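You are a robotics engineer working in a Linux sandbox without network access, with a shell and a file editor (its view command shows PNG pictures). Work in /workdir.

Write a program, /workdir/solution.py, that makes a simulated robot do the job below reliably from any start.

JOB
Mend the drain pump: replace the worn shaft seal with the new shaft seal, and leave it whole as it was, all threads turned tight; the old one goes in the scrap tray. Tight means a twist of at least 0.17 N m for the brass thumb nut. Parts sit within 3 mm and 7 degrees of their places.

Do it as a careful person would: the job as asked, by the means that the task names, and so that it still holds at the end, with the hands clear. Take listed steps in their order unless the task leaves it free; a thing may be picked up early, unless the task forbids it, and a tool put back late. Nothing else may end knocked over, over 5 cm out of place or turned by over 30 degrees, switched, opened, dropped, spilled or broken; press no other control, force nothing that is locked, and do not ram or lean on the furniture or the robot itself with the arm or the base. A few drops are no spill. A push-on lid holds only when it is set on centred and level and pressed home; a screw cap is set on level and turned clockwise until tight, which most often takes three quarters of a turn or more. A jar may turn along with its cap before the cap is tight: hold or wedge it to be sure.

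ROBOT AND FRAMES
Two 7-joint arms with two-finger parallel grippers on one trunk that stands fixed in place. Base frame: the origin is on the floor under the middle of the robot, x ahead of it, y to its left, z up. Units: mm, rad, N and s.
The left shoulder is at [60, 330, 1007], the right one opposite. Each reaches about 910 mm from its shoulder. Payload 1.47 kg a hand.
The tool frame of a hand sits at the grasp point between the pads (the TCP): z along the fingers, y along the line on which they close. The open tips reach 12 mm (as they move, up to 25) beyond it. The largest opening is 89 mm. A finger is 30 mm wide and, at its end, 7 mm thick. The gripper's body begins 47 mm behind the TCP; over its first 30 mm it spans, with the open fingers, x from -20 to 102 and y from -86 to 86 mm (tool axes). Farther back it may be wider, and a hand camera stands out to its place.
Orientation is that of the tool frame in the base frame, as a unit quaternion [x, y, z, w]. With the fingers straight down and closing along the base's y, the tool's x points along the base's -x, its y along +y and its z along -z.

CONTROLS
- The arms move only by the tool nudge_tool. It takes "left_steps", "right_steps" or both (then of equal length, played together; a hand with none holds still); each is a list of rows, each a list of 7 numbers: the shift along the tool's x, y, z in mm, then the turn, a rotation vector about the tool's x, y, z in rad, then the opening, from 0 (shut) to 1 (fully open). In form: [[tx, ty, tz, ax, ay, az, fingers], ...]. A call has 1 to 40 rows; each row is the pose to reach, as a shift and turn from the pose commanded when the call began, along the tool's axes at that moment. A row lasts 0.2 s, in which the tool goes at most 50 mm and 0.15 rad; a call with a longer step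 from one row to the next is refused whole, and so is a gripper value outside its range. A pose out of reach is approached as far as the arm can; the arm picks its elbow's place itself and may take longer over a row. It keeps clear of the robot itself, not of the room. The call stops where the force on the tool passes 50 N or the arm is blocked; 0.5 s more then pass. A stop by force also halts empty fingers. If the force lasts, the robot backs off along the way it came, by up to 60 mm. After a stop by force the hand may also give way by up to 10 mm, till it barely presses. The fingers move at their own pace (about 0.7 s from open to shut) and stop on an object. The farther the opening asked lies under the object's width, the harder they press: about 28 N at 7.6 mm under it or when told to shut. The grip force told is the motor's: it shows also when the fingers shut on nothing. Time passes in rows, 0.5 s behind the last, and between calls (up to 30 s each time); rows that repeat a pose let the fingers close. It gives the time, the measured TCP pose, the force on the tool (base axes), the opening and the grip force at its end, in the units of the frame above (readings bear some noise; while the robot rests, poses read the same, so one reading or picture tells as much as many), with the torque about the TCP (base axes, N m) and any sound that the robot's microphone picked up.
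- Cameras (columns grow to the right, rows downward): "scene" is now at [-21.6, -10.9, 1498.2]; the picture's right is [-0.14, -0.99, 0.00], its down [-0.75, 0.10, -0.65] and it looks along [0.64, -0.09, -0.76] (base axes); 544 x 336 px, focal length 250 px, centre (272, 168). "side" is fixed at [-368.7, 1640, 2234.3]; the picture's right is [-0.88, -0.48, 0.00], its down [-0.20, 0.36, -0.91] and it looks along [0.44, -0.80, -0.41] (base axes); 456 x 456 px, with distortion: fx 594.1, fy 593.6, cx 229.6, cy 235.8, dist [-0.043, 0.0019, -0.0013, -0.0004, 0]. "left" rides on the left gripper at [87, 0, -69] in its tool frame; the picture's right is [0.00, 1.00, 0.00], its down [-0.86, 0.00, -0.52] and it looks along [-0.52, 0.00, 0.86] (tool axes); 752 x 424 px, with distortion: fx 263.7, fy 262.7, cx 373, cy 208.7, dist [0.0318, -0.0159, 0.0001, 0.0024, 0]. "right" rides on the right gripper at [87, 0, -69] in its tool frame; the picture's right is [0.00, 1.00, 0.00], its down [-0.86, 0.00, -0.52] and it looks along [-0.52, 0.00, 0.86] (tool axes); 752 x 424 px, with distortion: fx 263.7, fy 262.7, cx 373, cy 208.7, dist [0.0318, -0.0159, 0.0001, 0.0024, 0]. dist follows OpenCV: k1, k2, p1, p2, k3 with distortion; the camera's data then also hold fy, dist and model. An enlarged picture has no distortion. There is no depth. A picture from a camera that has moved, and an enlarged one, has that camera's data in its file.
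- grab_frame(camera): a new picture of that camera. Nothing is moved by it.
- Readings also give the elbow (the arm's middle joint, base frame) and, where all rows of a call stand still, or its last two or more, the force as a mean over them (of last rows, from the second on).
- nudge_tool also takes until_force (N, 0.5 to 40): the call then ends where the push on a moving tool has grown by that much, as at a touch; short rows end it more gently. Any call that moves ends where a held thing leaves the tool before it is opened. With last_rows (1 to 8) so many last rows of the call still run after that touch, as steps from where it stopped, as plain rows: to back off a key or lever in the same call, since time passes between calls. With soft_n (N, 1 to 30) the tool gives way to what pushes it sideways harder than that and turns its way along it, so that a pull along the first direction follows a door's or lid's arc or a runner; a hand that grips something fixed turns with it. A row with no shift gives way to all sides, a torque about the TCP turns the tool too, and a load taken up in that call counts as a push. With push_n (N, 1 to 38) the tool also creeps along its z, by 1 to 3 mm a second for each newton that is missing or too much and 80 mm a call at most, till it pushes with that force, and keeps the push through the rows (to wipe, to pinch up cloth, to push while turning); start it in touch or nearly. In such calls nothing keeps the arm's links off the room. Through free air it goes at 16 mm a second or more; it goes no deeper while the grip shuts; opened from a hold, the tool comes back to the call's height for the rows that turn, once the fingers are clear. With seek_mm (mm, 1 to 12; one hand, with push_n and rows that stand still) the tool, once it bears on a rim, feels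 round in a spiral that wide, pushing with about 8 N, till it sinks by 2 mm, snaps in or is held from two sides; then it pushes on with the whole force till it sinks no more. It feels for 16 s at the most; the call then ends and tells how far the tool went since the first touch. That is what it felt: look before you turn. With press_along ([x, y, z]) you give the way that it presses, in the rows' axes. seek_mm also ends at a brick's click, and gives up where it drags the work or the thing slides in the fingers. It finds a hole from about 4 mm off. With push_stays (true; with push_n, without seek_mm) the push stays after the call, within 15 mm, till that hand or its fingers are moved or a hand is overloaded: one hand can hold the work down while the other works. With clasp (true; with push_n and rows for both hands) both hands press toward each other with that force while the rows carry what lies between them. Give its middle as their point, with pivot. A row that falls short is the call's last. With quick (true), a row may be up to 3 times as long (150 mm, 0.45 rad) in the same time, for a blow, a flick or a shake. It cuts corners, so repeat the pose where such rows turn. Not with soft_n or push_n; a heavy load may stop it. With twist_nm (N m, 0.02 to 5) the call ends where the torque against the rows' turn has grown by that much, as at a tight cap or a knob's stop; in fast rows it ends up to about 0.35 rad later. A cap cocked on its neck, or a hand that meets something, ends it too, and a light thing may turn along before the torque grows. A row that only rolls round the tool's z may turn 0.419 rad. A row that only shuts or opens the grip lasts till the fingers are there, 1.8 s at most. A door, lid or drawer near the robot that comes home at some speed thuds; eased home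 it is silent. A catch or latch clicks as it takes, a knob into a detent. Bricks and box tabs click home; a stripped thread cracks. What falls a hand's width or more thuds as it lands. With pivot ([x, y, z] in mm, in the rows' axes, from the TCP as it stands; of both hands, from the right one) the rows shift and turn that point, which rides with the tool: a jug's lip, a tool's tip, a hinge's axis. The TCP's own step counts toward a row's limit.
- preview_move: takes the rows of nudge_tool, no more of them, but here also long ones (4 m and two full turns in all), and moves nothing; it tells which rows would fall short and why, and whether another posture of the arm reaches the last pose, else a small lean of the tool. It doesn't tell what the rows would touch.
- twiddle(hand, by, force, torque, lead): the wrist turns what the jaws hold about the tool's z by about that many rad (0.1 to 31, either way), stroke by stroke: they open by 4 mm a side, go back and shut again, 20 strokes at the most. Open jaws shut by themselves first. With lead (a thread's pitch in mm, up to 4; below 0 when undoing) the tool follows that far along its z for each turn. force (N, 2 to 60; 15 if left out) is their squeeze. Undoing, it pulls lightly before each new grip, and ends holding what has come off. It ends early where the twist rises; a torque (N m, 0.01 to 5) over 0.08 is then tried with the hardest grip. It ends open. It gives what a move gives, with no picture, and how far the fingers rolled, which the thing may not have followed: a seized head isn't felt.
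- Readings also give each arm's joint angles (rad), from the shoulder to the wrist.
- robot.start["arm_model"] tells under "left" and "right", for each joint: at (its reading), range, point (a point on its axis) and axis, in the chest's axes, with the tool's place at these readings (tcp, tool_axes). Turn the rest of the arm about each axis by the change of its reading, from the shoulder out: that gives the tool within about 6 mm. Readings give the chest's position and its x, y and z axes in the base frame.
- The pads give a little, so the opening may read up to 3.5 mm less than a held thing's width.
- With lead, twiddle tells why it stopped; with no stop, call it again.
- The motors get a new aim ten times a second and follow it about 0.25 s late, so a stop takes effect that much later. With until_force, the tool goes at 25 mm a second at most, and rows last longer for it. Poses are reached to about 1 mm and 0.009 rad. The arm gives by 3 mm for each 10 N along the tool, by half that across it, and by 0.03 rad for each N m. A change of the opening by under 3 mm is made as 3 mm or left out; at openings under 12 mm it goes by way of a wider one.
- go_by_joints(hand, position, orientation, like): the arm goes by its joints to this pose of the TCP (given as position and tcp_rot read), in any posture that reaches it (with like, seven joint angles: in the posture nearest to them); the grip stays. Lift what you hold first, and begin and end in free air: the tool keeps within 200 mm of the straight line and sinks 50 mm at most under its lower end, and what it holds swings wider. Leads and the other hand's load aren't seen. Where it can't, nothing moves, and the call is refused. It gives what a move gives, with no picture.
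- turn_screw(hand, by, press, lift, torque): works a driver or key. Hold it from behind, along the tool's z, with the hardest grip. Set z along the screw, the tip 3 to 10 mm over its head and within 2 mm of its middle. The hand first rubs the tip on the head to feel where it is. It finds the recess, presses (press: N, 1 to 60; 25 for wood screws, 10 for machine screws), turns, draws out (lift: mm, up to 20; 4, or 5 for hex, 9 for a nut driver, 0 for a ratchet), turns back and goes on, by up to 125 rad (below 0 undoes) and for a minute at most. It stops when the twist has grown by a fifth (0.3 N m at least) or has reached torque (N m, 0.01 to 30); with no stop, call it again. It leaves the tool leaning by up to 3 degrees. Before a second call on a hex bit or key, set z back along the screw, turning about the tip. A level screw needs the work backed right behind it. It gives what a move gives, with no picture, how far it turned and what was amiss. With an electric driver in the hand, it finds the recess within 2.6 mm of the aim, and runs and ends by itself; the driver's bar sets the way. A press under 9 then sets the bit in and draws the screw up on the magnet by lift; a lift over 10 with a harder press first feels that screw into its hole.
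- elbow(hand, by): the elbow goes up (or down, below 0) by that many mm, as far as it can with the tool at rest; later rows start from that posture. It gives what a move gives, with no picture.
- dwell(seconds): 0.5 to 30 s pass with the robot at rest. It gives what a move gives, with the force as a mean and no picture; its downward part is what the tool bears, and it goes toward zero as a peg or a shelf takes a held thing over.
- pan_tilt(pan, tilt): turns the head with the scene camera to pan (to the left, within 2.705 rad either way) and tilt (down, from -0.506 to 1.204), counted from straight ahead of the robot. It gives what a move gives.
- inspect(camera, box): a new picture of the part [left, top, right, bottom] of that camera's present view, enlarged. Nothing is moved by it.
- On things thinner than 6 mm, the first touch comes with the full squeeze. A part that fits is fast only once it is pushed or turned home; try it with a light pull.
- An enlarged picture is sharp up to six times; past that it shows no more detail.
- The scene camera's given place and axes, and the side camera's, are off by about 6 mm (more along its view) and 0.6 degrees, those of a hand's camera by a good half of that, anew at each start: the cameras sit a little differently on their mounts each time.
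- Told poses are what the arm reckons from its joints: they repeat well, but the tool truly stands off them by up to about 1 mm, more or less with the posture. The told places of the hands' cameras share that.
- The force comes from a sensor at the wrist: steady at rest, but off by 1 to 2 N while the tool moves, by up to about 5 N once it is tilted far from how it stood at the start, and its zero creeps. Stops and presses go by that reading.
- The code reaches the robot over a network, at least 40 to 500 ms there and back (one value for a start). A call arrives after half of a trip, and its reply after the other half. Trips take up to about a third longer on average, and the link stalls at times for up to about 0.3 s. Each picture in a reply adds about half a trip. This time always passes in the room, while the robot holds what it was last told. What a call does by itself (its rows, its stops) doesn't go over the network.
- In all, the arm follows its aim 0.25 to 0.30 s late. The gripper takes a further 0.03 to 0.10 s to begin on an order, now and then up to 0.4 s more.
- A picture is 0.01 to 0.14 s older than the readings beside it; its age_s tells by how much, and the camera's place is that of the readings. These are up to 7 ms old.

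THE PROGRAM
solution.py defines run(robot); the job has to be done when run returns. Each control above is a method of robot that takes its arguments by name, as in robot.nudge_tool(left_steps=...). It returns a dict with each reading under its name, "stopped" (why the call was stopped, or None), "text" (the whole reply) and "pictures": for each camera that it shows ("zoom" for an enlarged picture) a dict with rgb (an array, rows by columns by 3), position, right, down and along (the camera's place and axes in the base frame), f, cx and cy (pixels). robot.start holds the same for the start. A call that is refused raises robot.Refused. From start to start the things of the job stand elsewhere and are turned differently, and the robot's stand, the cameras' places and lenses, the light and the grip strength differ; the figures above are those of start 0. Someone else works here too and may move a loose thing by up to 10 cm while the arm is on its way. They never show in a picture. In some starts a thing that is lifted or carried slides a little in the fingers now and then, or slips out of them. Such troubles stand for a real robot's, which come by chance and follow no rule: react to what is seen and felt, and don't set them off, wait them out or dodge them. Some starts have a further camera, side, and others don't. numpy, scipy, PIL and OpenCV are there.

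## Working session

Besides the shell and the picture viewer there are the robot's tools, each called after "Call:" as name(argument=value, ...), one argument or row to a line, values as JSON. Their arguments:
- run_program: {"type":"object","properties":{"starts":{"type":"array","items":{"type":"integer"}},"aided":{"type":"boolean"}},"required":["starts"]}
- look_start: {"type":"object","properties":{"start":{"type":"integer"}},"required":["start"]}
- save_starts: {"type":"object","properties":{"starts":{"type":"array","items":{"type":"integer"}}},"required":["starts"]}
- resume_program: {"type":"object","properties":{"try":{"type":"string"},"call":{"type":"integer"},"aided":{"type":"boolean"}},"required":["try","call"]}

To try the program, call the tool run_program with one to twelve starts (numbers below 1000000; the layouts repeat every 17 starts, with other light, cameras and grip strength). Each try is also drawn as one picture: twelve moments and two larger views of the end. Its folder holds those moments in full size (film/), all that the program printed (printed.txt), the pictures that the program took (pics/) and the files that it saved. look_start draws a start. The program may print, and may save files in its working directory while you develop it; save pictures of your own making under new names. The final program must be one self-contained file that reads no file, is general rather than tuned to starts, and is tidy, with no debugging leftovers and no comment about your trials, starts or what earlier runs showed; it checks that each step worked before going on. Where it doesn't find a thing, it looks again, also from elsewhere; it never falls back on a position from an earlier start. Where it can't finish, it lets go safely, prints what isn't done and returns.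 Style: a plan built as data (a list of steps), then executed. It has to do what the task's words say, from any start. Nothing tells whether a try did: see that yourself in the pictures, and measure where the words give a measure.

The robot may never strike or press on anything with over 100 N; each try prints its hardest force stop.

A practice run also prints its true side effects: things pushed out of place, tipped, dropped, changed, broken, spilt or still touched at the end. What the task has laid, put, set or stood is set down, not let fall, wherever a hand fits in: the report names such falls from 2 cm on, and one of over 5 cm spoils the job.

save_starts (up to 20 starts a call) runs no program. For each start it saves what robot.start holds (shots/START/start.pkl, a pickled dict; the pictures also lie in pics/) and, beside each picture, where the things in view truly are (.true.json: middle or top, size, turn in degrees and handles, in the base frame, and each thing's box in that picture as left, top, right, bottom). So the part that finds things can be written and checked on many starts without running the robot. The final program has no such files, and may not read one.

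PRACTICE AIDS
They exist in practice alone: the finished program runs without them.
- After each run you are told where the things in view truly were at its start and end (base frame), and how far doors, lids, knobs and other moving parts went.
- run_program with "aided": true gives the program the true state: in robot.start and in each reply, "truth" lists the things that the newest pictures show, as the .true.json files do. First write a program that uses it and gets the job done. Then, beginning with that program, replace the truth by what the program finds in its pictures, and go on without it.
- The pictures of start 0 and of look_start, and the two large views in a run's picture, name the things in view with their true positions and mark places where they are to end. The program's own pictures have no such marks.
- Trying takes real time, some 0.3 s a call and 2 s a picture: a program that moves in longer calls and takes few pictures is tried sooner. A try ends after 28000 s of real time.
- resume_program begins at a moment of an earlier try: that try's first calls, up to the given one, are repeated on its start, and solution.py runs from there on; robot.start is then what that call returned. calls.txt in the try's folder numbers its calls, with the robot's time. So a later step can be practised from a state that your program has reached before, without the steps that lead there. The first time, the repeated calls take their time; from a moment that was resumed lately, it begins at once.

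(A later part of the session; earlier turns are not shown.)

```bash
cd /workdir && cat src/c_see.py
```

```text
# ---------------------------------------------------------------- seeing

LENS = np.array([0.0, -38.3, -104.2])   # a hand camera's place from the TCP, in its own axes


class View:
    """A picture with its camera. A hand camera is placed from its hand's TCP and mounting error."""

    def __init__(self, picture, tcp=None, mount=np.zeros(6)):
        self.picture, self.tcp = picture, tcp
        self.rgb = np.asarray(picture["rgb"], np.float32)
        self.origin, self.axes = self.camera(mount)
        r, g, b = np.moveaxis(self.rgb, 2, 0)
        tan = self.rgb[(r > 1.35 * b) & (g > 0.7 * r) & (r > 90)]
        self.wood = np.median(tan, axis=0) if len(tan) else np.array([210.0, 170.0, 120.0])

    def camera(self, mount):
        axes = np.array([self.picture[k] for k in ("right", "down", "along")], float)
        if self.tcp is None:
            return np.array(self.picture["position"], float), axes
        twist = Rotation.from_rotvec(mount[3:] @ axes, degrees=True)
        return self.tcp + (LENS + mount[:3]) @ axes, twist.apply(axes)

    def pixels(self, points):
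        c = (points - self.origin) @ self.axes.T
        depth = np.maximum(c[..., 2], 1.0)
        x, y = np.clip(c[..., 0] / depth, -2, 2), np.clip(c[..., 1] / depth, -2, 2)
        k1, k2, p1, p2, k3 = self.picture.get("dist", np.zeros(5))
        r2 = x * x + y * y
        radial = 1 + r2 * (k1 + r2 * (k2 + r2 * k3))
        u = x * radial + 2 * p1 * x * y + p2 * (r2 + 2 * x * x)
        v = y * radial + p1 * (r2 + 2 * y * y) + 2 * p2 * x * y
        f = self.picture["f"]
        return u * f + self.picture["cx"], v * self.picture.get("fy", f) + self.picture["cy"]

    def ray(self, u, v):
        f = self.picture["f"]
        matrix = np.array([[f, 0, self.picture["cx"]], [0, self.picture.get("fy", f), self.picture["cy"]], [0, 0, 1]])
        x, y = cv2.undistortPoints(np.array([[[u, v]]], float), matrix,
                                   np.array(self.picture.get("dist", np.zeros(5)), float))[0, 0]
        return unit(np.array([x, y, 1]) @ self.axes)

    def colours(self, points):
        """The colour seen at each point of a 2-D array of points; NaN outside."""
        u, v = self.pixels(points)
        return cv2.remap(self.rgb, (u - 0.5).astype(np.float32), (v - 0.5).astype(np.float32),
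                         cv2.INTER_LINEAR, borderValue=(np.nan,) * 3)

    def plan(self, middle, half, step):
        """The level square round middle as if seen from above, indexed [x, y]."""
        ticks = np.arange(-half, half + 1) * step
        x, y = np.meshgrid(ticks, ticks, indexing="ij")
        return self.colours(np.dstack([x, y, np.zeros_like(x)]) + middle)


def posed(outline, place, view):
    """The points and normals of an outline that the camera can see at a place."""
    points = place.foot + spun(place.yaw).apply(outline[:, :3])
    normals = spun(place.yaw).apply(outline[:, 3:6])
    facing = np.sum((view.origin - points) * normals, axis=1) > 15
    seen = facing | (outline[:, 6] == 0)
    return points[seen], normals[seen]


def edges_near(view, points, normals, reach, tangents=None):
    """For each point, how far along its normal the picture's edge lies, and how clear it is."""
    ticks = np.linspace(-reach, reach, 17)
    line = points[:, None] + ticks[:, None] * normals[:, None]
    across = (np.cross(UP, normals) if tangents is None else tangents)[:, None]
    profile = np.mean([view.colours(line + s * across) for s in (-0.5, 0, 0.5)], axis=0)
    slope = np.linalg.norm(np.gradient(profile, ticks, axis=1), axis=2)
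    slope[np.isnan(slope).any(axis=1)] = 0
    k = 1 + np.argmax((slope * np.exp(-(ticks / reach) ** 2))[:, 1:-1], axis=1)
    before, peak, after = (slope[np.arange(len(k)), k + i] for i in (-1, 0, 1))
    shift = np.clip(0.5 * (after - before) / np.maximum(2 * peak - before - after, 1e-6), -1, 1)
    clear = (peak >= before) & (peak >= after)
    return ticks[k] + shift * reach / 8, clear * peak ** 2 / (peak ** 2 + 12.0 ** 2)


def best_change(design, offsets, clarity, reach, damping):
    """The change of place that explains most edge offsets, and which of them it explains."""
    change = np.zeros(design.shape[1])
    for _ in range(5):
        weighted = design.T * clarity / (1 + ((offsets - design @ change) / (reach / 4)) ** 2)
        change = np.linalg.solve(weighted @ design + damping * np.eye(len(change)), weighted @ offsets)
    return change, clarity * (np.abs(offsets - design @ change) < 0.7)


def fit(view, outline, place, turns=False, rises=False):
    """Settle an outline on the picture's edges; gives the place and the share that fits."""
    for reach in (4.0, 4.0, 3.0) * rises + (3.0, 2.0, 1.5, 1.2):
        points, normals = posed(outline, place, view)
        offsets, clarity = edges_near(view, points, normals, reach)
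        rays = points - view.origin
        parallax = -np.sum(rays * normals, axis=1) / rays[:, 2]
        lever = np.cross(points - place.foot, normals)[:, 2] * np.radians(1)
        design = np.column_stack([normals[:, :2], parallax * rises, lever * turns])
        change, matches = best_change(design, offsets, clarity, reach, 0.003)
        place = Place(place.foot + change[:3], place.yaw + change[3])
    return place, float(matches.mean())


def search(view, outline, near, radius, yaws, count=1):
    """The places within radius of near where the outline meets most edges, best first."""
    step = 0.5 if radius <= 15 else 1.0 if radius <= 200 else 2.0
    inner = int(radius / step)
    margin = int(np.linalg.norm(outline[:, :2], axis=1).max() / step) + 2
    size = 2 * inner + 1
    strength = {}
    for z in np.unique(outline[:, 2]):
        plan = cv2.GaussianBlur(view.plan(near + z * UP, inner + margin, step), (5, 5), 0.7 / min(step, 1))
        gx, gy = (np.nan_to_num(g) for g in np.gradient(plan, step, axis=(0, 1)))
        xx, xy, yy = (np.einsum("ijk,ijk->ij", a, b) for a, b in ((gx, gx), (gx, gy), (gy, gy)))
        slopes = [np.sqrt(np.abs(c * c * xx + 2 * c * s * xy + s * s * yy))
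                  for c, s, _ in (heading(22.5 * i).tolist() for i in range(8))]
        slopes = [s / (s + 10) for s in slopes]
        strength[z] = [slopes[i] - 0.7 * slopes[i - 4] for i in range(8)]
    best, best_yaw = np.full((size, size), -1.0), np.zeros((size, size))
    for yaw in yaws:
        points, normals = posed(outline, Place(near, yaw), view)
        score = np.zeros((size, size), np.float32)
        for point, normal in zip(points - near, normals):
            i, j = np.round(point[:2] / step).astype(int) + margin
            level = min(strength, key=lambda z: abs(z - point[2]))
            score += strength[level][round(bearing(normal) / 22.5) % 8][i:i + size, j:j + size]
        score /= len(points)
        best_yaw[score > best] = yaw
        best = np.maximum(best, score)
    places = []
    for _ in range(count):
        i, j = np.unravel_index(np.argmax(best), best.shape)
        places.append(Place(near + np.array([i - inner, j - inner, 0]) * step, best_yaw[i, j]))
        cv2.circle(best, (int(j), int(i)), int(8 / step), -1.0, -1)
    return places


def spot_upright(view, kind, near):
    """An upright part close to a place in a picture, and the share of it that fits."""
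    yaws = near.yaw + np.arange(-kind.period / 2, kind.period / 2, 1.5) if kind.period else [0.0]
    return fit(view, kind.outline, search(view, kind.outline, near.foot, 14, yaws)[0], kind.period > 0)


def patches(view, kind, near):
    """Rays to the patches of a picture that have a kind's colour and about its size."""
    size = kind.girth * view.picture["f"] / max((near - view.origin) @ view.axes[2], 100)
    smooth = cv2.GaussianBlur(view.rgb, (0, 0), min(size / 12, 2))
    around = cv2.medianBlur(view.rgb.astype(np.uint8), min(2 * int(3 * size) + 1, 255))
    stands_out = (np.abs(smooth - around).max(axis=2) > 18) | (not kind.small)
    mask = kind.colour(*np.moveaxis(smooth / view.wood, 2, 0)) & stands_out
    disc = cv2.getStructuringElement(cv2.MORPH_ELLIPSE, (2 * int(size / 8) + 1,) * 2)
    mask = cv2.morphologyEx(cv2.morphologyEx(mask.astype(np.uint8), cv2.MORPH_CLOSE, disc), cv2.MORPH_OPEN, disc)
    rays = []
    for contour in cv2.findContours(mask, cv2.RETR_EXTERNAL, cv2.CHAIN_APPROX_SIMPLE)[0]:
        moments = cv2.moments(cv2.convexHull(contour))
        if moments["m00"] > 0.3 * size ** 2 and 0.45 < cv2.minEnclosingCircle(contour)[1] / size < 2.2:
            rays.append(view.ray(moments["m10"] / moments["m00"] + 0.5, moments["m01"] / moments["m00"] + 0.5))
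    return rays


def sightings(views, kind, near):
    """The points at which two pictures both show such a patch, the nearest first."""
    first, second = views
    points = []
    for p, q in product(patches(first, kind, near), patches(second, kind, near)):
        s, t = np.linalg.lstsq(np.column_stack([p, -q]), second.origin - first.origin, rcond=None)[0]
        a, b = first.origin + s * p, second.origin + t * q
        if np.linalg.norm(a - b) < 4 + 0.4 * kind.girth:
            points.append((a + b) / 2)
    return sorted(points, key=lambda point: np.linalg.norm(point - near))


def visible_edges(kind, pose, eye):
    """Points on the edges of a part that can be seen from eye, and the edges' directions."""
    foot, tubes = kind.along(pose, 0), np.array(kind.tubes, float)
    side = unit(np.cross(pose.axis, eye - foot))
    front = np.cross(side, pose.axis)
    points, tangents = [], []
    rims = [rim for tube in kind.tubes for rim in product(tube[:2], tube[2:])]
    for r, z in (rim for rim in rims if rims.count(rim) == 1):
        angles = np.linspace(0, 2 * np.pi, int(min(3 * r, 48)), endpoint=False)[:, None]
        points.append(z * pose.axis + r * (np.cos(angles) * front + np.sin(angles) * side))
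        tangents.append(np.cos(angles) * side - np.sin(angles) * front)
    for _, radius, low, high in tubes:
        cosine = radius / max((eye - foot) @ front, radius)
        levels = np.arange(low + 1, high, max(2, (high - low) / 8))[:, None]
        for sine in np.sqrt(1 - cosine ** 2) * np.array([-1, 1]):
            points.append(levels * pose.axis + radius * (cosine * front + sine * side))
            tangents.append(np.tile(pose.axis, (len(levels), 1)))
    points, tangents = np.vstack(points), np.vstack(tangents)
    sight = points[:, None] + np.geomspace(0.6, 2.2 * kind.girth, 14)[:, None] * unit(eye - foot - points)[:, None]
    z = (sight @ pose.axis)[..., None]
    r = np.linalg.norm(sight - z * pose.axis, axis=2, keepdims=True)
    inside = (r > tubes[:, 0] + 0.1) & (r < tubes[:, 1] - 0.1) & (z >= tubes[:, 2]) & (z <= tubes[:, 3])
    seen = ~inside.any(axis=(1, 2))
    return foot + points[seen], tangents[seen]


def fit_pose(views, kind, pose, reaches):
    """Settle a part, lying any way, on the edges of several pictures; gives its pose and the matches."""
    for reach in reaches:
        terms = []
        for view in views:
            points, tangents = visible_edges(kind, pose, view.origin)
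            normals = unit(np.cross(tangents, view.origin - points))
            design = np.hstack([normals, np.cross(points - pose.middle, normals) / kind.girth])
            terms.append((design, *edges_near(view, points, normals, reach, tangents)))
        change, matches = best_change(*map(np.concatenate, zip(*terms)), reach, 0.05)
        pose = Pose(pose.middle + change[:3], Rotation.from_rotvec(change[3:] / kind.girth).apply(pose.axis))
    return pose, matches


def spot_pose(views, kind, middle):
    """The pose near a point that explains most edges, and the share of it that fits."""
    def best(poses, reaches, count):
        fits = [fit_pose(views, kind, pose, reaches) for pose in poses]
        return sorted(fits, key=lambda f: -np.sum(f[1] - 0.45))[:count]

    wide = (kind.girth / 13) ** 0.7 * np.array([5, 4, 3])
    axes = [np.sqrt(1 - z * z) * heading(137.5 * i) + z * UP for i, z in enumerate(np.linspace(-1, 1, 80))]
    poses = [pose for pose, _ in best([Pose(middle, axis) for axis in axes], wide, 12)]
    poses += [Pose(pose.middle + shift * pose.axis, -pose.axis) for pose in poses[:5] for shift in (-5, 0, 5)]
    pose, matches = best(poses, (wide[2], wide[2], 2, 2, 1.5, 1.2), 1)[0]
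    return pose, float(matches.mean())


def spot_pump(view, middle, heights):
    """The whole pump in a wide picture, trying the board at several heights."""
    fits = []
    for z in heights:
        for drum in search(view, PUMP_DRUM, at_height(middle, z), 260, [0.0], 2):
            if fit(view, PUMP_DRUM, drum, rises=True)[1] > 0.35:
                guess = search(view, WHOLE_PUMP, drum.foot, 16, np.arange(-180, 180, 4))[0]
                fits.append(fit(view, WHOLE_PUMP, guess, turns=True, rises=True))
    return max(fits, key=lambda f: f[1], default=(None, 0.0))


def spot_tray(view, near, radius):
    """The red tray's place, and the share of it that shows."""
    plan = cv2.GaussianBlur(view.plan(near + 0.75 * TRAY_RIM * UP, radius, 1.0), (5, 5), 1.0)
    red = (plan[..., 0] > 1.7 * plan[..., 1] + 5).astype(np.uint8)
    blobs = cv2.findContours(red, cv2.RETR_EXTERNAL, cv2.CHAIN_APPROX_SIMPLE)[0]
    if not blobs:
        return None, 0.0
    blob = max(blobs, key=cv2.contourArea)
    corners = cv2.boxPoints(cv2.minAreaRect(blob))[:, ::-1] - radius
    long_side = max(corners[1] - corners[0], corners[2] - corners[1], key=np.linalg.norm)
    place = Place(near + [*corners.mean(axis=0), 0], bearing(long_side))
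    return place, cv2.contourArea(cv2.convexHull(blob)) / np.prod(TRAY_SIZE)


def calibrate(views, place):
    """The camera's mounting error and the pump's place that reconcile views from several sides."""
    mount = np.zeros(6)
    places = [fit(v, WHOLE_PUMP, search(v, WHOLE_PUMP, place.foot, 20, [place.yaw])[0], True, True)[0]
              for v in views]
    for reach in (2.0, 2.0, 1.5, 1.2):
        sightings = []
        for view, seen_at in zip(views, places):
            points, normals = posed(WHOLE_PUMP, seen_at, view)
            offsets, clarity = edges_near(view, points, normals, reach)
            rays = (points + offsets[:, None] * normals - view.origin) @ view.axes.T
            back = spun(-seen_at.yaw)
            sightings.append((view, rays, back.apply(points - seen_at.foot), back.apply(normals), clarity))

        def misfit(x):
            foot, misses = at_height(x[6:8], place.foot[2]), [x[:3] / 20, x[3:6] / 0.8]
            for view, rays, own, normals, clarity in sightings:
                origin, axes = view.camera(x[:6])
                rays, points = rays @ axes, foot + spun(x[8]).apply(own)
                hits = origin + rays * ((points[:, 2] - origin[2]) / rays[:, 2])[:, None]
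                misses.append(clarity * np.sum((hits - points) * spun(x[8]).apply(normals), axis=1))
            return np.concatenate(misses)

        x = np.concatenate([mount, place.foot[:2], [place.yaw]])
        x = least_squares(misfit, x, loss="soft_l1", f_scale=0.5).x
        x = least_squares(misfit, x, loss="cauchy", f_scale=0.3).x
        mount, place = x[:6], Place(at_height(x[6:8], place.foot[2]), x[8])
        views = [View(v.picture, v.tcp, mount) for v in views]
        places = [place] * len(views)
    return mount, place, min(fit(v, WHOLE_PUMP, place)[1] for v in views)
```

```bash
cd /workdir && cat src/d_arm.py
```

```text
# ---------------------------------------------------------------- one arm

DOWN = Rotation.from_quat([0, 1, 0, 0])
FULL_OPENING = 88.8
POSTURES = {"left": [0.65, -0.35, -0.25, 2.0, -0.1, 1.45, 0.0],
            "right": [1.0, -0.4, -0.35, 2.0, -0.1, 1.5, 0.0]}
WRIST_BEHIND, WRIST_ASIDE, ARM_LENGTH = 247.0, 76.0, 648.8
ROLL_LIMIT = 163.0
STEEP_TILTS = range(-30, 61, 10)   # all that the hand can tilt close to the board
STIFFNESS = 1.5   # N per mm that the aim lies past a contact


def facing(yaw, tilt=0.0):
    """Fingers down. The camera is on the far side at yaw 180; tilt swings the fingers toward it."""
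    return spun(yaw) * DOWN * Rotation.from_euler("y", tilt, degrees=True)


def tip_length(opening):
    return float(np.interp(opening, [0, 10, 25, 40, 60, 89], [24.3, 25, 25, 23.9, 21.2, 12.2]))


def tip_sag(tilt, depth=0.0, aside=0.0):
    """How far the fingers' lowest corner is under a point depth inside their tips and aside from their middle."""
    cosine, sine, _ = heading(tilt)
    return 15 * abs(sine) + depth * cosine + aside * sine


def tips_at(point, yaw, tilt, opening):
    """The TCP that puts the finger tips over a point, their lowest corner at its height."""
    return point + tip_sag(tilt) * UP - facing(yaw, tilt).apply([0, 0, tip_length(opening)])


def righting(axis):
    """For a part's axis in the tool frame: the tilt that stands it up best, and how it then lies."""
    tilt = np.clip(np.degrees(np.arctan2(axis[0], -axis[2])), STEEP_TILTS[0], STEEP_TILTS[-1])
    return tilt, Pose(np.zeros(3), facing(0, tilt).apply(axis))


def hand_shape(opening):
    """Points on the underside of the gripper, in its tool frame."""
    half, tip = opening / 2, tip_length(opening)
    finger = [(half, tip), (half + 8, tip), (half + 15, tip - 15), (half + 24, -10), (half + 40, -35)]
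    points = [(x, s * y, z) for x in (-15, 0, 15) for s in (-1, 1) for y, z in finger]
    for z, back in ((-47, -20), (-77, -48)):
        points += [(x, y, z) for x in np.linspace(back, 104, 7) for y in np.linspace(-half - 42, half + 42, 7)]
    return np.array(points + list(product((-55, 55), (-55, 0, 55), (-130, -190, -250))), float)


@dataclass
class Load:
    """A part in a hand: its foot in the tool frame, its turn from the hand's yaw, and the jaws' width."""
    name: str
    kind: Kind
    foot: np.ndarray
    yaw: float
    width: float


class Arm:
    """Moves one hand. Rows count from the commanded pose, so that pose (the aim) is tracked here."""

    def __init__(self, robot, side, latest, last_seen):
        self.robot, self.side, self.latest, self.last_seen = robot, side, latest, last_seen
        self.shoulder = np.add(latest["chest position"], robot.start["arm_model"][side]["point"][0])
        self.mount = np.zeros(6)
        self.jaws = min(self.width, FULL_OPENING)
        self.load = None
        self.tare = np.zeros(3)
        self.heard = []
        self.resync()

    def reading(self, name):
        return self.latest[f"{self.side}_{name}"]

    @property
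    def position(self):
        return np.array(self.reading("position"), float)

    @property
    def rotation(self):
        return Rotation.from_quat(self.reading("tcp_rot"))

    @property
    def width(self):
        return self.reading("grip_width")

    @property
    def force(self):
        return np.array(self.latest.get(f"{self.side}_mean force", self.reading("contact_force")), float)

    @property
    def roll(self):
        """The wrist's angle from the middle of its range, anticlockwise from above."""
        return np.degrees(self.reading("joint angles")[6]) * (1 if self.side == "left" else -1)

    @property
    def contorted(self):
        """The upper arm has swivelled round, which cuts the arm's reach."""
        return abs(self.reading("joint angles")[2]) > 1.0

    @property
    def yaw(self):
        return bearing(self.aim_rotation.apply([0, 1, 0])) - 90

    @property
    def tilt(self):
        return float(np.degrees(np.arcsin(self.aim_rotation.apply(UP) @ heading(self.yaw + 180))))

    @property
    def carried(self):
        """Where the held part is."""
        return Place(self.position + self.rotation.apply(self.load.foot), self.yaw + self.load.yaw)

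    def outward(self, point):
        """The yaw that puts the camera on the side away from the shoulder."""
        return bearing(point - self.shoulder) + 180

    def spare_reach(self, position, rotation):
        along = rotation.apply(UP)
        wrist = position - WRIST_BEHIND * along - self.shoulder
        return ARM_LENGTH - np.hypot(wrist @ along, np.linalg.norm(np.cross(wrist, along)) - WRIST_ASIDE)

    def resync(self):
        self.aim, self.aim_rotation, self.doubt = self.position, self.rotation, 0.15

    def call(self, control, **arguments):
        reply = getattr(self.robot, control)(**arguments)
        if f"{self.side}_position" in reply:
            self.latest.clear()
            self.latest.update(reply)
        self.heard += [line for line in reply["text"].splitlines() if line.startswith("heard")]
        return reply

    def send(self, rows, **options):
        """Plays rows of (shift, turn, opening); gives why they were stopped, if they were."""
        steps = [[*map(float, shift), *map(float, turn), min(1.0, float(jaws) / FULL_OPENING)]
                 for shift, turn, jaws in rows]
        stopped = self.call("nudge_tool", **{f"{self.side}_steps": steps}, **options)["stopped"]
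        shift, turn, self.jaws = rows[-1]
        path = self.aim_rotation.apply(shift)
        if not stopped:
            self.aim, self.aim_rotation = self.aim + path, self.aim_rotation * Rotation.from_rotvec(turn)
        elif "row's line" in stopped and path.any():
            self.aim = self.aim + path * ((self.position - self.aim) @ path) / (path @ path)
        else:
            self.resync()
        if self.load:
            self.last_seen[self.load.name] = self.carried.foot
            if self.width < self.load.width - 5 or "left the tool" in (stopped or ""):
                name, self.load = self.load.name, None
                raise Trouble(f"the {name} slipped out of the fingers")
        return stopped

    def shift(self, by, step=40.0, still=1, **options):
        """A straight move without turning."""
        count = max(1, int(np.ceil(np.linalg.norm(by) / step)))
        by = self.aim_rotation.inv().apply(by)
        rows = [(by * min(i / count, 1), np.zeros(3), self.jaws) for i in range(1, count + still + 1)]
        return self.send(rows, **options)

    def set_jaws(self, opening):
        self.send([(np.zeros(3), np.zeros(3), opening)] * 3)

    def swing_rows(self, angle, axis, jaws, rise=0.0, step=23.0):
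        """Rows that turn the hand about an upright axis, or roll it if axis is None."""
        back = self.aim_rotation.inv()
        upright = -UP if axis is None else back.apply(UP)
        lever = np.zeros(3) if axis is None else at_height(self.aim - axis, 0)
        count = max(1, int(np.ceil(abs(angle) / step)))
        return [(back.apply(spun(a).apply(lever) - lever) + rise * upright, np.radians(a) * upright, jaws)
                for a in np.linspace(0, angle, count + 1)[0 if rise else 1:]]

    def turn_to(self, yaw, position):
        """The turn that gives a yaw at a position and keeps the wrist within its range."""
        turn = wrap(yaw - self.yaw)
        roll_now = self.roll + wrap(self.yaw - self.outward(self.aim) - self.roll)
        roll_then = wrap(yaw - self.outward(position))
        return turn + 360 * round((roll_then - roll_now - turn) / 360)

    def travel(self, position, yaw=None, tilt=None, jaws=None):
        if not self.reaches(position, yaw, tilt, jaws):
            raise Trouble(f"the {self.side} hand cannot get to {np.round(position)}")

    def reaches(self, position, yaw=None, tilt=None, jaws=None):
        """Goes straight through free air to a pose; tells whether it got there."""
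        tilt = self.tilt if tilt is None else tilt
        jaws = self.jaws if jaws is None or self.load else jaws
        keep_roll = yaw is None
        yaw = self.yaw if keep_roll else yaw
        for _ in range(4):
            turn = wrap(yaw - self.yaw) if keep_roll else self.turn_to(yaw, position)
            if abs(turn) > 90 and abs(self.tilt) < 1 and not self.load:
                self.send(self.swing_rows(turn - np.sign(turn) * 45, None, self.jaws))
                turn = wrap(yaw - self.yaw)
            self.glide(position, turn, tilt, jaws)
            miss, twist = self.position - self.aim, self.rotation * self.aim_rotation.inv()
            if np.linalg.norm(self.position - position) < 1.7 and twist.magnitude() < 0.025:
                gain = self.doubt / (self.doubt + 0.12)
                self.aim = self.aim + gain * miss
                self.aim_rotation = Rotation.from_rotvec(gain * twist.as_rotvec()) * self.aim_rotation
                self.doubt *= 1 - gain
                return True
            self.resync()
        return False

    def glide(self, position, turn, tilt, jaws):
        start, yaw, lean = self.aim, self.yaw, self.tilt
        length = np.linalg.norm(position - start)
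        count = int(np.ceil(max(1, length / 40, np.hypot(turn, tilt - lean) / 7.5)))
        poses = [(start + s * (position - start), facing(yaw + s * turn, lean + s * (tilt - lean)))
                 for s in np.linspace(0, 1, count + 1)[1:]]
        poses.append(poses[-1])
        self.doubt += 0.004 + (0.002 * length) ** 2
        for first in range(0, len(poses), 22):
            back = self.aim_rotation.inv()
            stopped = self.send([(back.apply(p - self.aim), (back * r).as_rotvec(), jaws)
                                 for p, r in poses[first:first + 22]])
            if stopped:
                raise Trouble(f"the {self.side} hand was stopped on its way: {stopped}")

    def zero_force(self):
        self.shift(np.zeros(3), still=2)
        self.tare = self.force

    def bear(self, way, limit, force):
        """Pushes down (way -1) or pulls up (+1), giving way sideways, until the TCP
        passes the height limit or meets the force. Tells whether it met the force."""
        for _ in range(45):
            felt = self.force - self.tare
            missing = force + way * felt[2]
            if missing < 1:
                return True
            if way * (self.position[2] - limit) >= 0:
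                return False
            aside = np.clip(0.35 * felt[:2], -1.5, 1.5)
            self.shift(np.array([*aside, way * np.clip(missing / STIFFNESS, 1, 4.5)]), still=2)
        raise Trouble(f"the {self.side} hand makes no headway")

    def feel_down(self, limit, force):
        """Sinks gently to a touch, then bears on with a force. Tells whether it met that force."""
        depth = self.aim[2] - limit
        if depth > 0 and self.shift(-depth * UP, step=max(2.5, depth / 38), still=0, until_force=3):
            self.shift(-1.5 * UP, still=2)
        return self.bear(-1, limit + 1, force)

    def relax(self):
        """Takes the load off the hand where it stands."""
        self.shift(self.position - self.aim, step=10, still=2)

    def grab(self):
        picture = self.call("grab_frame", camera=self.side)["pictures"][self.side]
        return View(picture, self.position, self.mount)

    def zoom(self, foot, radius, height):
        """An enlarged picture of an upright cylinder of space."""
        wide = self.grab()
        rows, columns = wide.rgb.shape[:2]
        u, v = wide.pixels(foot + outline_of(ring(radius, 0), ring(min(radius, 72), height))[:, :3])
        top = np.clip(min(v.min(), v.mean() - 60), 0, rows - 120)
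        left = np.clip(min(u.min(), u.mean() - 60), 0, columns - 120)
        box = [left, top, np.clip(u.max(), left + 120, columns), np.clip(v.max(), top + 120, rows)]
        picture = self.call("inspect", camera=self.side, box=[int(edge) for edge in box])["pictures"]["zoom"]
        view = View({**picture, "rgb": cv2.GaussianBlur(picture["rgb"], (0, 0), 0.7)}, self.position, self.mount)
        view.wood = wide.wood
        return view
```

```bash
cd /workdir && cat src/e_job.py
```

```text
# ---------------------------------------------------------------- the job

BENCH_HEIGHTS = range(695, 790, 15)
FIRST_LOOKS = [(640, 60), (640, 220), (620, -100), (500, 60)]
SWEEP = [(-20, -170), (-140, -190), (-140, -20), (-20, 170), (-140, 190),
         (10, -310), (-150, -330), (10, 310), (-150, 330), (60, 0)]
PARKING = {"left nut": (-175, 135), "right nut": (-175, 195), "far nut": (-175, 255), "cover": (30, 255),
           "cap": (-80, 270), "impeller": (-110, 205), "back plate": (-40, 140)}
HAND_OVER_X = -135
CLEARANCE = 10.0
TILTS = (0, 5, 10, 15, 20, 25)
# Tilt of the hand and half of its stroke on a nut: the farther off the nut, the shorter the stroke.
STROKES = [(0, ROLL_LIMIT), (10, 65), (12, 58), (15, 50), (15, 42), (20, 42), (20, 32), (25, 28)]
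SEATED_TWIST, FULL_TWIST, PROOF_TWISTS = 0.15, 0.33, (0.24, 0.19)


class Job:
    def __init__(self, robot):
        self.robot = robot
        self.pump = self.tray = None
        self.fitted = set(KINDS) - {"new seal"}
        self.loose = {}        # where parts stand on the board
        self.last_seen = {}    # where to begin a search for each part
        self.pinned = False    # whether the right hand holds the pump down
        latest = dict(robot.start)
        self.left, self.right = (Arm(robot, side, latest, self.last_seen) for side in ("left", "right"))

    @property
    def board(self):
        return self.pump.foot[2]

    @property
    def home_yaw(self):
        return self.pump.yaw + 180

    def seat_of(self, name):
        return Place(self.pump.point(*STUDS.get(name, (0, 0)), KINDS[name].seat), self.pump.yaw)

    def known_parts(self, without):
        places = {**{name: self.seat_of(name) for name in self.fitted}, **self.loose}
        return [(KINDS[name], place) for name, place in places.items() if name != without]

    # ---- getting about

    def clear_height(self, kind=None):
        """The TCP's height at which the hand, holding a kind of part, passes over the pump."""
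        top = STUD_TOP if kind is KINDS["cover"] else PUMP_TOP
        return self.board + top + 37 + (kind.tips if kind else 0)

    def rise(self, arm):
        if self.pump and arm.position[2] < self.clear_height() - 3:
            arm.reaches(self.within_reach(arm, at_height(arm.aim, self.clear_height()), arm.aim_rotation, 1))
            if arm.position[2] < self.clear_height() - 10:
                raise Trouble(f"the {arm.side} hand cannot rise")

    def make_way(self, arm):
        """Gets the other arm out of the way, unless it is holding the pump."""
        if arm is self.right:
            self.unpin()
            self.rest(self.left)
        elif not self.pinned:
            self.rest(self.right)

    @staticmethod
    def within_reach(arm, position, rotation, margin=10):
        while arm.spare_reach(position, rotation) < margin and gap(position, arm.shoulder) > 300:
            position = position + 2 * heading(arm.outward(position))
        return position

    @staticmethod
    def resting_place(arm):
        return arm.shoulder + [370, 60 * np.sign(arm.shoulder[1]), 30]

    def rest(self, arm):
        place = self.resting_place(arm)
        if np.linalg.norm(arm.position - place) > 20:
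            self.rise(arm)
            if not arm.reaches(place, arm.outward(place), 0) or arm.contorted:
                self.straighten(arm)

    def straighten(self, arm):
        """Gives an arm, at its resting place, the posture in which it reaches far and rolls either way."""
        place = self.resting_place(arm)
        if self.pump:
            arm.reaches(place)
        arm.call("go_by_joints", hand=arm.side, position=place.tolist(),
                 orientation=facing(arm.outward(place)).as_quat().tolist(), like=POSTURES[arm.side])
        arm.resync()
        arm.travel(place, arm.outward(place), 0)

    def hover(self, arm, position, yaw, tilt, jaws=None):
        """Takes an empty hand over the top of everything to above a position."""
        self.rise(arm)
        self.make_way(arm)
        position = at_height(position, max(position[2], self.clear_height() if self.pump else 0))
        if not arm.reaches(position, yaw, tilt, jaws) or arm.contorted:
            self.straighten(arm)
            arm.travel(position, yaw, tilt, jaws)

    def bulk(self, without=None):
        """The blocks of all that stands on the board, as rows of x, y, yaw, half sizes, radius and top."""
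        things = [(self.pump, PUMP_BLOCKS)] + ([(self.tray, TRAY_BLOCKS)] if self.tray else [])
        things += [(place, kind.blocks) for kind, place in self.known_parts(without)]
        return np.array([[*place.point(x, y)[:2], place.yaw, *size, place.foot[2] + top]
                         for place, blocks in things for x, y, *size, top in blocks])

    def headroom(self, arm, foot, yaw, bulk):
        """The lowest height of its foot at which the held part, and the hand, pass over a point."""
        kind = arm.load.kind
        hand = facing(yaw, arm.tilt).apply(hand_shape(kind.width) - arm.load.foot)
        points = np.vstack([np.zeros(3), hand])
        over = distances(foot + points, bulk) < np.array([kind.radius + 6] + [12] * len(hand))[:, None]
        return CLEARANCE + np.max((bulk[:, -1] - points[:, 2:])[over], initial=self.board)

    def carry(self, arm, foot, yaw):
        """Takes the held part straight to above a point, no higher than it has to be on each stretch."""
        start, turn, bulk = arm.carried.foot, arm.turn_to(yaw, foot), self.bulk()
        shares = np.linspace(0, 1, int(max(gap(start, foot), abs(turn)) / 5) + 2)
        way = [(start + s * (foot - start), arm.yaw + s * turn) for s in shares]
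        needs = np.array([self.headroom(arm, *pose, bulk) for pose in way])
        needs = np.minimum(np.maximum.accumulate(needs), np.maximum.accumulate(needs[::-1])[::-1])
        heights = np.maximum(needs[:-1], needs[1:])
        levels = np.digitize(heights - self.board, (20, 45))
        heights = [heights[levels == level].max() for level in levels]
        first = 0
        for height, stretch in groupby(heights):
            last = first + len(list(stretch))
            for point, point_yaw in (way[first], way[last]):
                arm.travel(at_height(point, height) - facing(point_yaw, arm.tilt).apply(arm.load.foot), point_yaw)
            first = last

    def room_at(self, arm, kind, tcp, rotation, bulk):
        """How far the hand, open for a kind of part, keeps off other things; below 0 if out of reach."""
        if min(arm.spare_reach(p, rotation) for p in (tcp, at_height(tcp, self.clear_height(kind)))) < 8:
            return -1.0
        points = tcp + rotation.apply(hand_shape(kind.opening))
        return float(np.maximum(distances(points, bulk), points[:, 2:] - bulk[:, -1]).min())

    def room(self, arm, kind, foot, yaw, tilt, bulk):
        """The same for a hand that is round an upright part."""
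        return self.room_at(arm, kind, tips_at(foot + kind.tips * UP, yaw, tilt, kind.width), facing(yaw, tilt), bulk)

    def stance(self, arm, name, place, least_tilt=0, most_tilt=25):
        """The best yaw and tilt to take or leave a part with, or None."""
        kind, bulk = KINDS[name], self.bulk(name)
        usual = place.yaw + 180 if kind.period else self.home_yaw if arm is self.left else arm.outward(place.foot)
        turns = range(-180, 180, 90 if kind.period == 90 else 15)
        options = []
        for tilt in [t for t in {least_tilt, *TILTS} if least_tilt <= t <= max(most_tilt, least_tilt)]:
            for turn in turns:
                if abs(wrap(usual + turn - arm.outward(place.foot))) < 135:
                    room = self.room(arm, kind, place.foot, usual + turn, tilt, bulk)
                    if room > 2:
                        options.append((abs(turn) / 30 + tilt / 4 + max(0, 12 - room), usual + turn, tilt))
        return min(options)[1:] if options else None

    def free_spot(self, arm, name, stances):
        """The free place on the board nearest to where a part is meant to wait, and the first yaw
        of the first list of stances, each a yaw and a tilt, that all suit the hand there."""
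        kind, bulk = KINDS[name], self.bulk(name)
        x0, x1, y0, y1 = np.add(BOARD, np.array([1, -1, 1, -1]) * (kind.radius + 12))
        steps = np.arange(-300, 301, 10)
        users = (self.left,) if name in PARKING else (self.left, self.right)
        wanted = PARKING.get(name, (HAND_OVER_X, -self.pump.foot[1]))
        options = []
        for x, y in np.add(wanted, list(product(steps, steps))):
            if x0 <= x <= x1 and y0 <= y <= y1:
                foot = self.pump.point(x, y)
                free = distances(foot[None], bulk).min() - kind.radius
                if free > 7:
                    options.append((gap((x, y), wanted) + 8 * max(0, 20 - free), foot))
        for (_, foot), poses in product(sorted(options, key=lambda option: option[0]), stances):
            if (not self.in_tray(foot) and all(self.room(arm, kind, foot, *pose, bulk) > 6 for pose in poses)
                    and all(self.stance(user, name, Place(foot, self.pump.yaw), 0, 0 if user is self.left else 10)
                            for user in users)):
                return foot, poses[0][0]
        raise Trouble(f"there is no room for the {name}")

    def in_tray(self, point):
        return self.tray is not None and all(
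            np.abs(spun(-self.tray.yaw).apply(point - self.tray.foot)[:2]) < np.array(TRAY_SIZE) / 2 - 8)

    # ---- looking

    def look_over(self, arm, middle):
        """A wide picture from high above a point of the board."""
        yaw = arm.outward(middle)
        position = self.within_reach(arm, middle + 100 * heading(yaw) + 235 * UP, facing(yaw, 25))
        self.hover(arm, position, yaw, 25, 0)
        return arm.grab()

    def look_at(self, arm, foot, radius, height, jaws=None):
        """An enlarged picture from just above a thing."""
        yaw = self.home_yaw if arm is self.left else arm.outward(foot)
        back = np.clip(80 - radius, 15, 55) * heading(yaw)
        position = at_height(foot + back, max(self.clear_height(), foot[2] + height + 70))
        tilt = 0 if arm.spare_reach(position, facing(yaw)) > 5 else 15
        self.hover(arm, self.within_reach(arm, position, facing(yaw, tilt), 5), yaw, tilt, jaws)
        return arm.zoom(foot, radius + 18, height)

    def sweep(self, first=None):
        """Points all over the board, beginning round a given one, each with the arm that looks at it."""
        middles = [self.pump.point(x, y) for x, y in SWEEP]
        if first is not None:
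            middles = [at_height(first, self.board)] + sorted(middles, key=lambda m: gap(m, first))
        return [(self.right if middle[1] < self.pump.foot[1] - 60 else self.left, middle) for middle in middles]

    def locate_pump(self):
        """Measures the pump anew: it is not fixed to the board."""
        outline = WHOLE_PUMP if self.fitted >= {"cover", *STUDS} else OPEN_PUMP
        close = True
        for _ in range(5):
            if close:
                view = self.look_at(self.left, self.pump.foot, 95, PUMP_TOP, FULL_OPENING)
            else:
                self.unpin()
                view = self.look_over(self.left, self.pump.foot)
            guess = search(view, OPEN_PUMP, self.pump.foot, 120, self.pump.yaw + np.arange(-42, 43, 3))[0]
            place, share = fit(view, outline, guess, turns=True)
            settled, close = close and gap(place.foot, self.pump.foot) < 12, share > 0.2
            if close:
                self.pump = place
                if settled:
                    return
        raise Trouble("the pump is not to be seen")

    def locate_tray(self):
        for arm, middle in self.sweep(self.tray and self.tray.foot):
            place, share = spot_tray(self.look_over(arm, middle), middle, 260)
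            if share > 0.85:
                self.tray = place
                return
        raise Trouble("the scrap tray is not to be seen")

    def handy(self, point):
        """The left arm, unless a point is far from it and nearer to the right one."""
        return self.left if gap(point, self.left.shoulder) < max(720, gap(point, self.right.shoulder)) else self.right

    def confirm(self, name, arm=None):
        """Measures a loose part anew; forgets its place if it no longer stands there."""
        if name in self.loose:
            kind, expected = KINDS[name], self.loose[name]
            if arm is None or gap(expected.foot, arm.shoulder) > 790:
                arm = self.handy(expected.foot)
            view = self.look_at(arm, expected.foot, kind.radius, kind.height, kind.opening)
            self.loose[name], share = spot_upright(view, kind, expected)
            self.last_seen[name] = expected.foot
            if share < 0.45:
                del self.loose[name]
        return name in self.loose

    def could_be(self, name, point):
        """Whether the middle of a stray part can be at a point."""
        low, high = -15, 15 + KINDS[name].girth
        if gap(point, self.pump.foot) < 70:
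            low, high = NUT.seat if "cover" in self.fitted else FLANGE_TOP, PUMP_TOP + 30
        return (low < point[2] - self.board < high and 300 < gap(point, self.handy(point).shoulder) < 830
                and all(np.linalg.norm(point - place.point(z=kind.height / 2)) > 11
                        for kind, place in self.known_parts(name)))

    def examine(self, name, point):
        """How a part lies near a point, from two close pictures; None if it is not there."""
        kind, arm, views = KINDS[name], self.handy(point), []
        for yaw in arm.outward(point) + np.array([-45, 45]):
            position = at_height(point + 30 * heading(yaw), max(self.clear_height(), point[2] + 85))
            self.hover(arm, self.within_reach(arm, position, facing(yaw)), yaw, 0, FULL_OPENING)
            views.append(arm.zoom(point - kind.radius * UP, kind.radius + 22, 2 * kind.radius))
        fits = [spot_pose(views, kind, middle) for middle in [point, *sightings(views, kind, point)[:1]]]
        pose, share = max(fits, key=lambda f: f[1] * self.could_be(name, f[0].middle))
        sound = self.could_be(name, pose.middle) and kind.underside(pose) > self.board - 15
        return pose if sound and share > (0.6 if kind.small else 0.5) else None

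    def seek(self, name):
        """Searches the bench for a part, with pairs of wide pictures; gives how it lies."""
        self.unpin()
        tried = []
        for arm, middle in self.sweep(self.last_seen.get(name)):
            aside = 55 * heading(arm.outward(middle) + 90)
            views = [self.look_over(arm, middle + side * aside) for side in (-1, 1)]
            for point in sightings(views, KINDS[name], middle):
                if (gap(point, middle) < 240 and self.could_be(name, point)
                        and all(np.linalg.norm(point - other) > 6 for other in tried)):
                    tried.append(point)
                    pose = self.examine(name, point)
                    if pose:
                        self.last_seen[name] = pose.middle
                        return pose
        raise Missing(f"the {name} is not to be seen")

    def find(self, name, arm=None):
        """Where exactly a loose part stands. One that has strayed is sought, and stood up if need be."""
        kind = KINDS[name]
        for _ in range(7):
            if self.confirm(name, arm):
                return self.loose[name]
            pose = self.seek(name)
            foot = kind.along(pose, 0)
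            place = Place(at_height(foot, self.board), self.pump.yaw)
            if (pose.lean < (28 if kind.small else 6) and abs(foot[2] - self.board) < 5 and not self.in_tray(foot)
                    and any(self.stance(user, name, place) for user in (self.left, self.right))):
                self.loose[name] = place
            else:
                self.stand_up(name, pose)
        raise Trouble(f"the {name} cannot be stood on the board")

    def sits_true(self, arm):
        """Whether the part still sits in the fingers as it was taken."""
        kind, place = arm.load.kind, arm.carried
        view = arm.zoom(place.foot, kind.radius + 8, kind.height)
        seen, share = fit(view, kind.outline, place, turns=kind.period > 0)
        return share > 0.2 and gap(seen.foot, place.foot) < 1.8 and abs(seen.yaw - place.yaw) < 2
```

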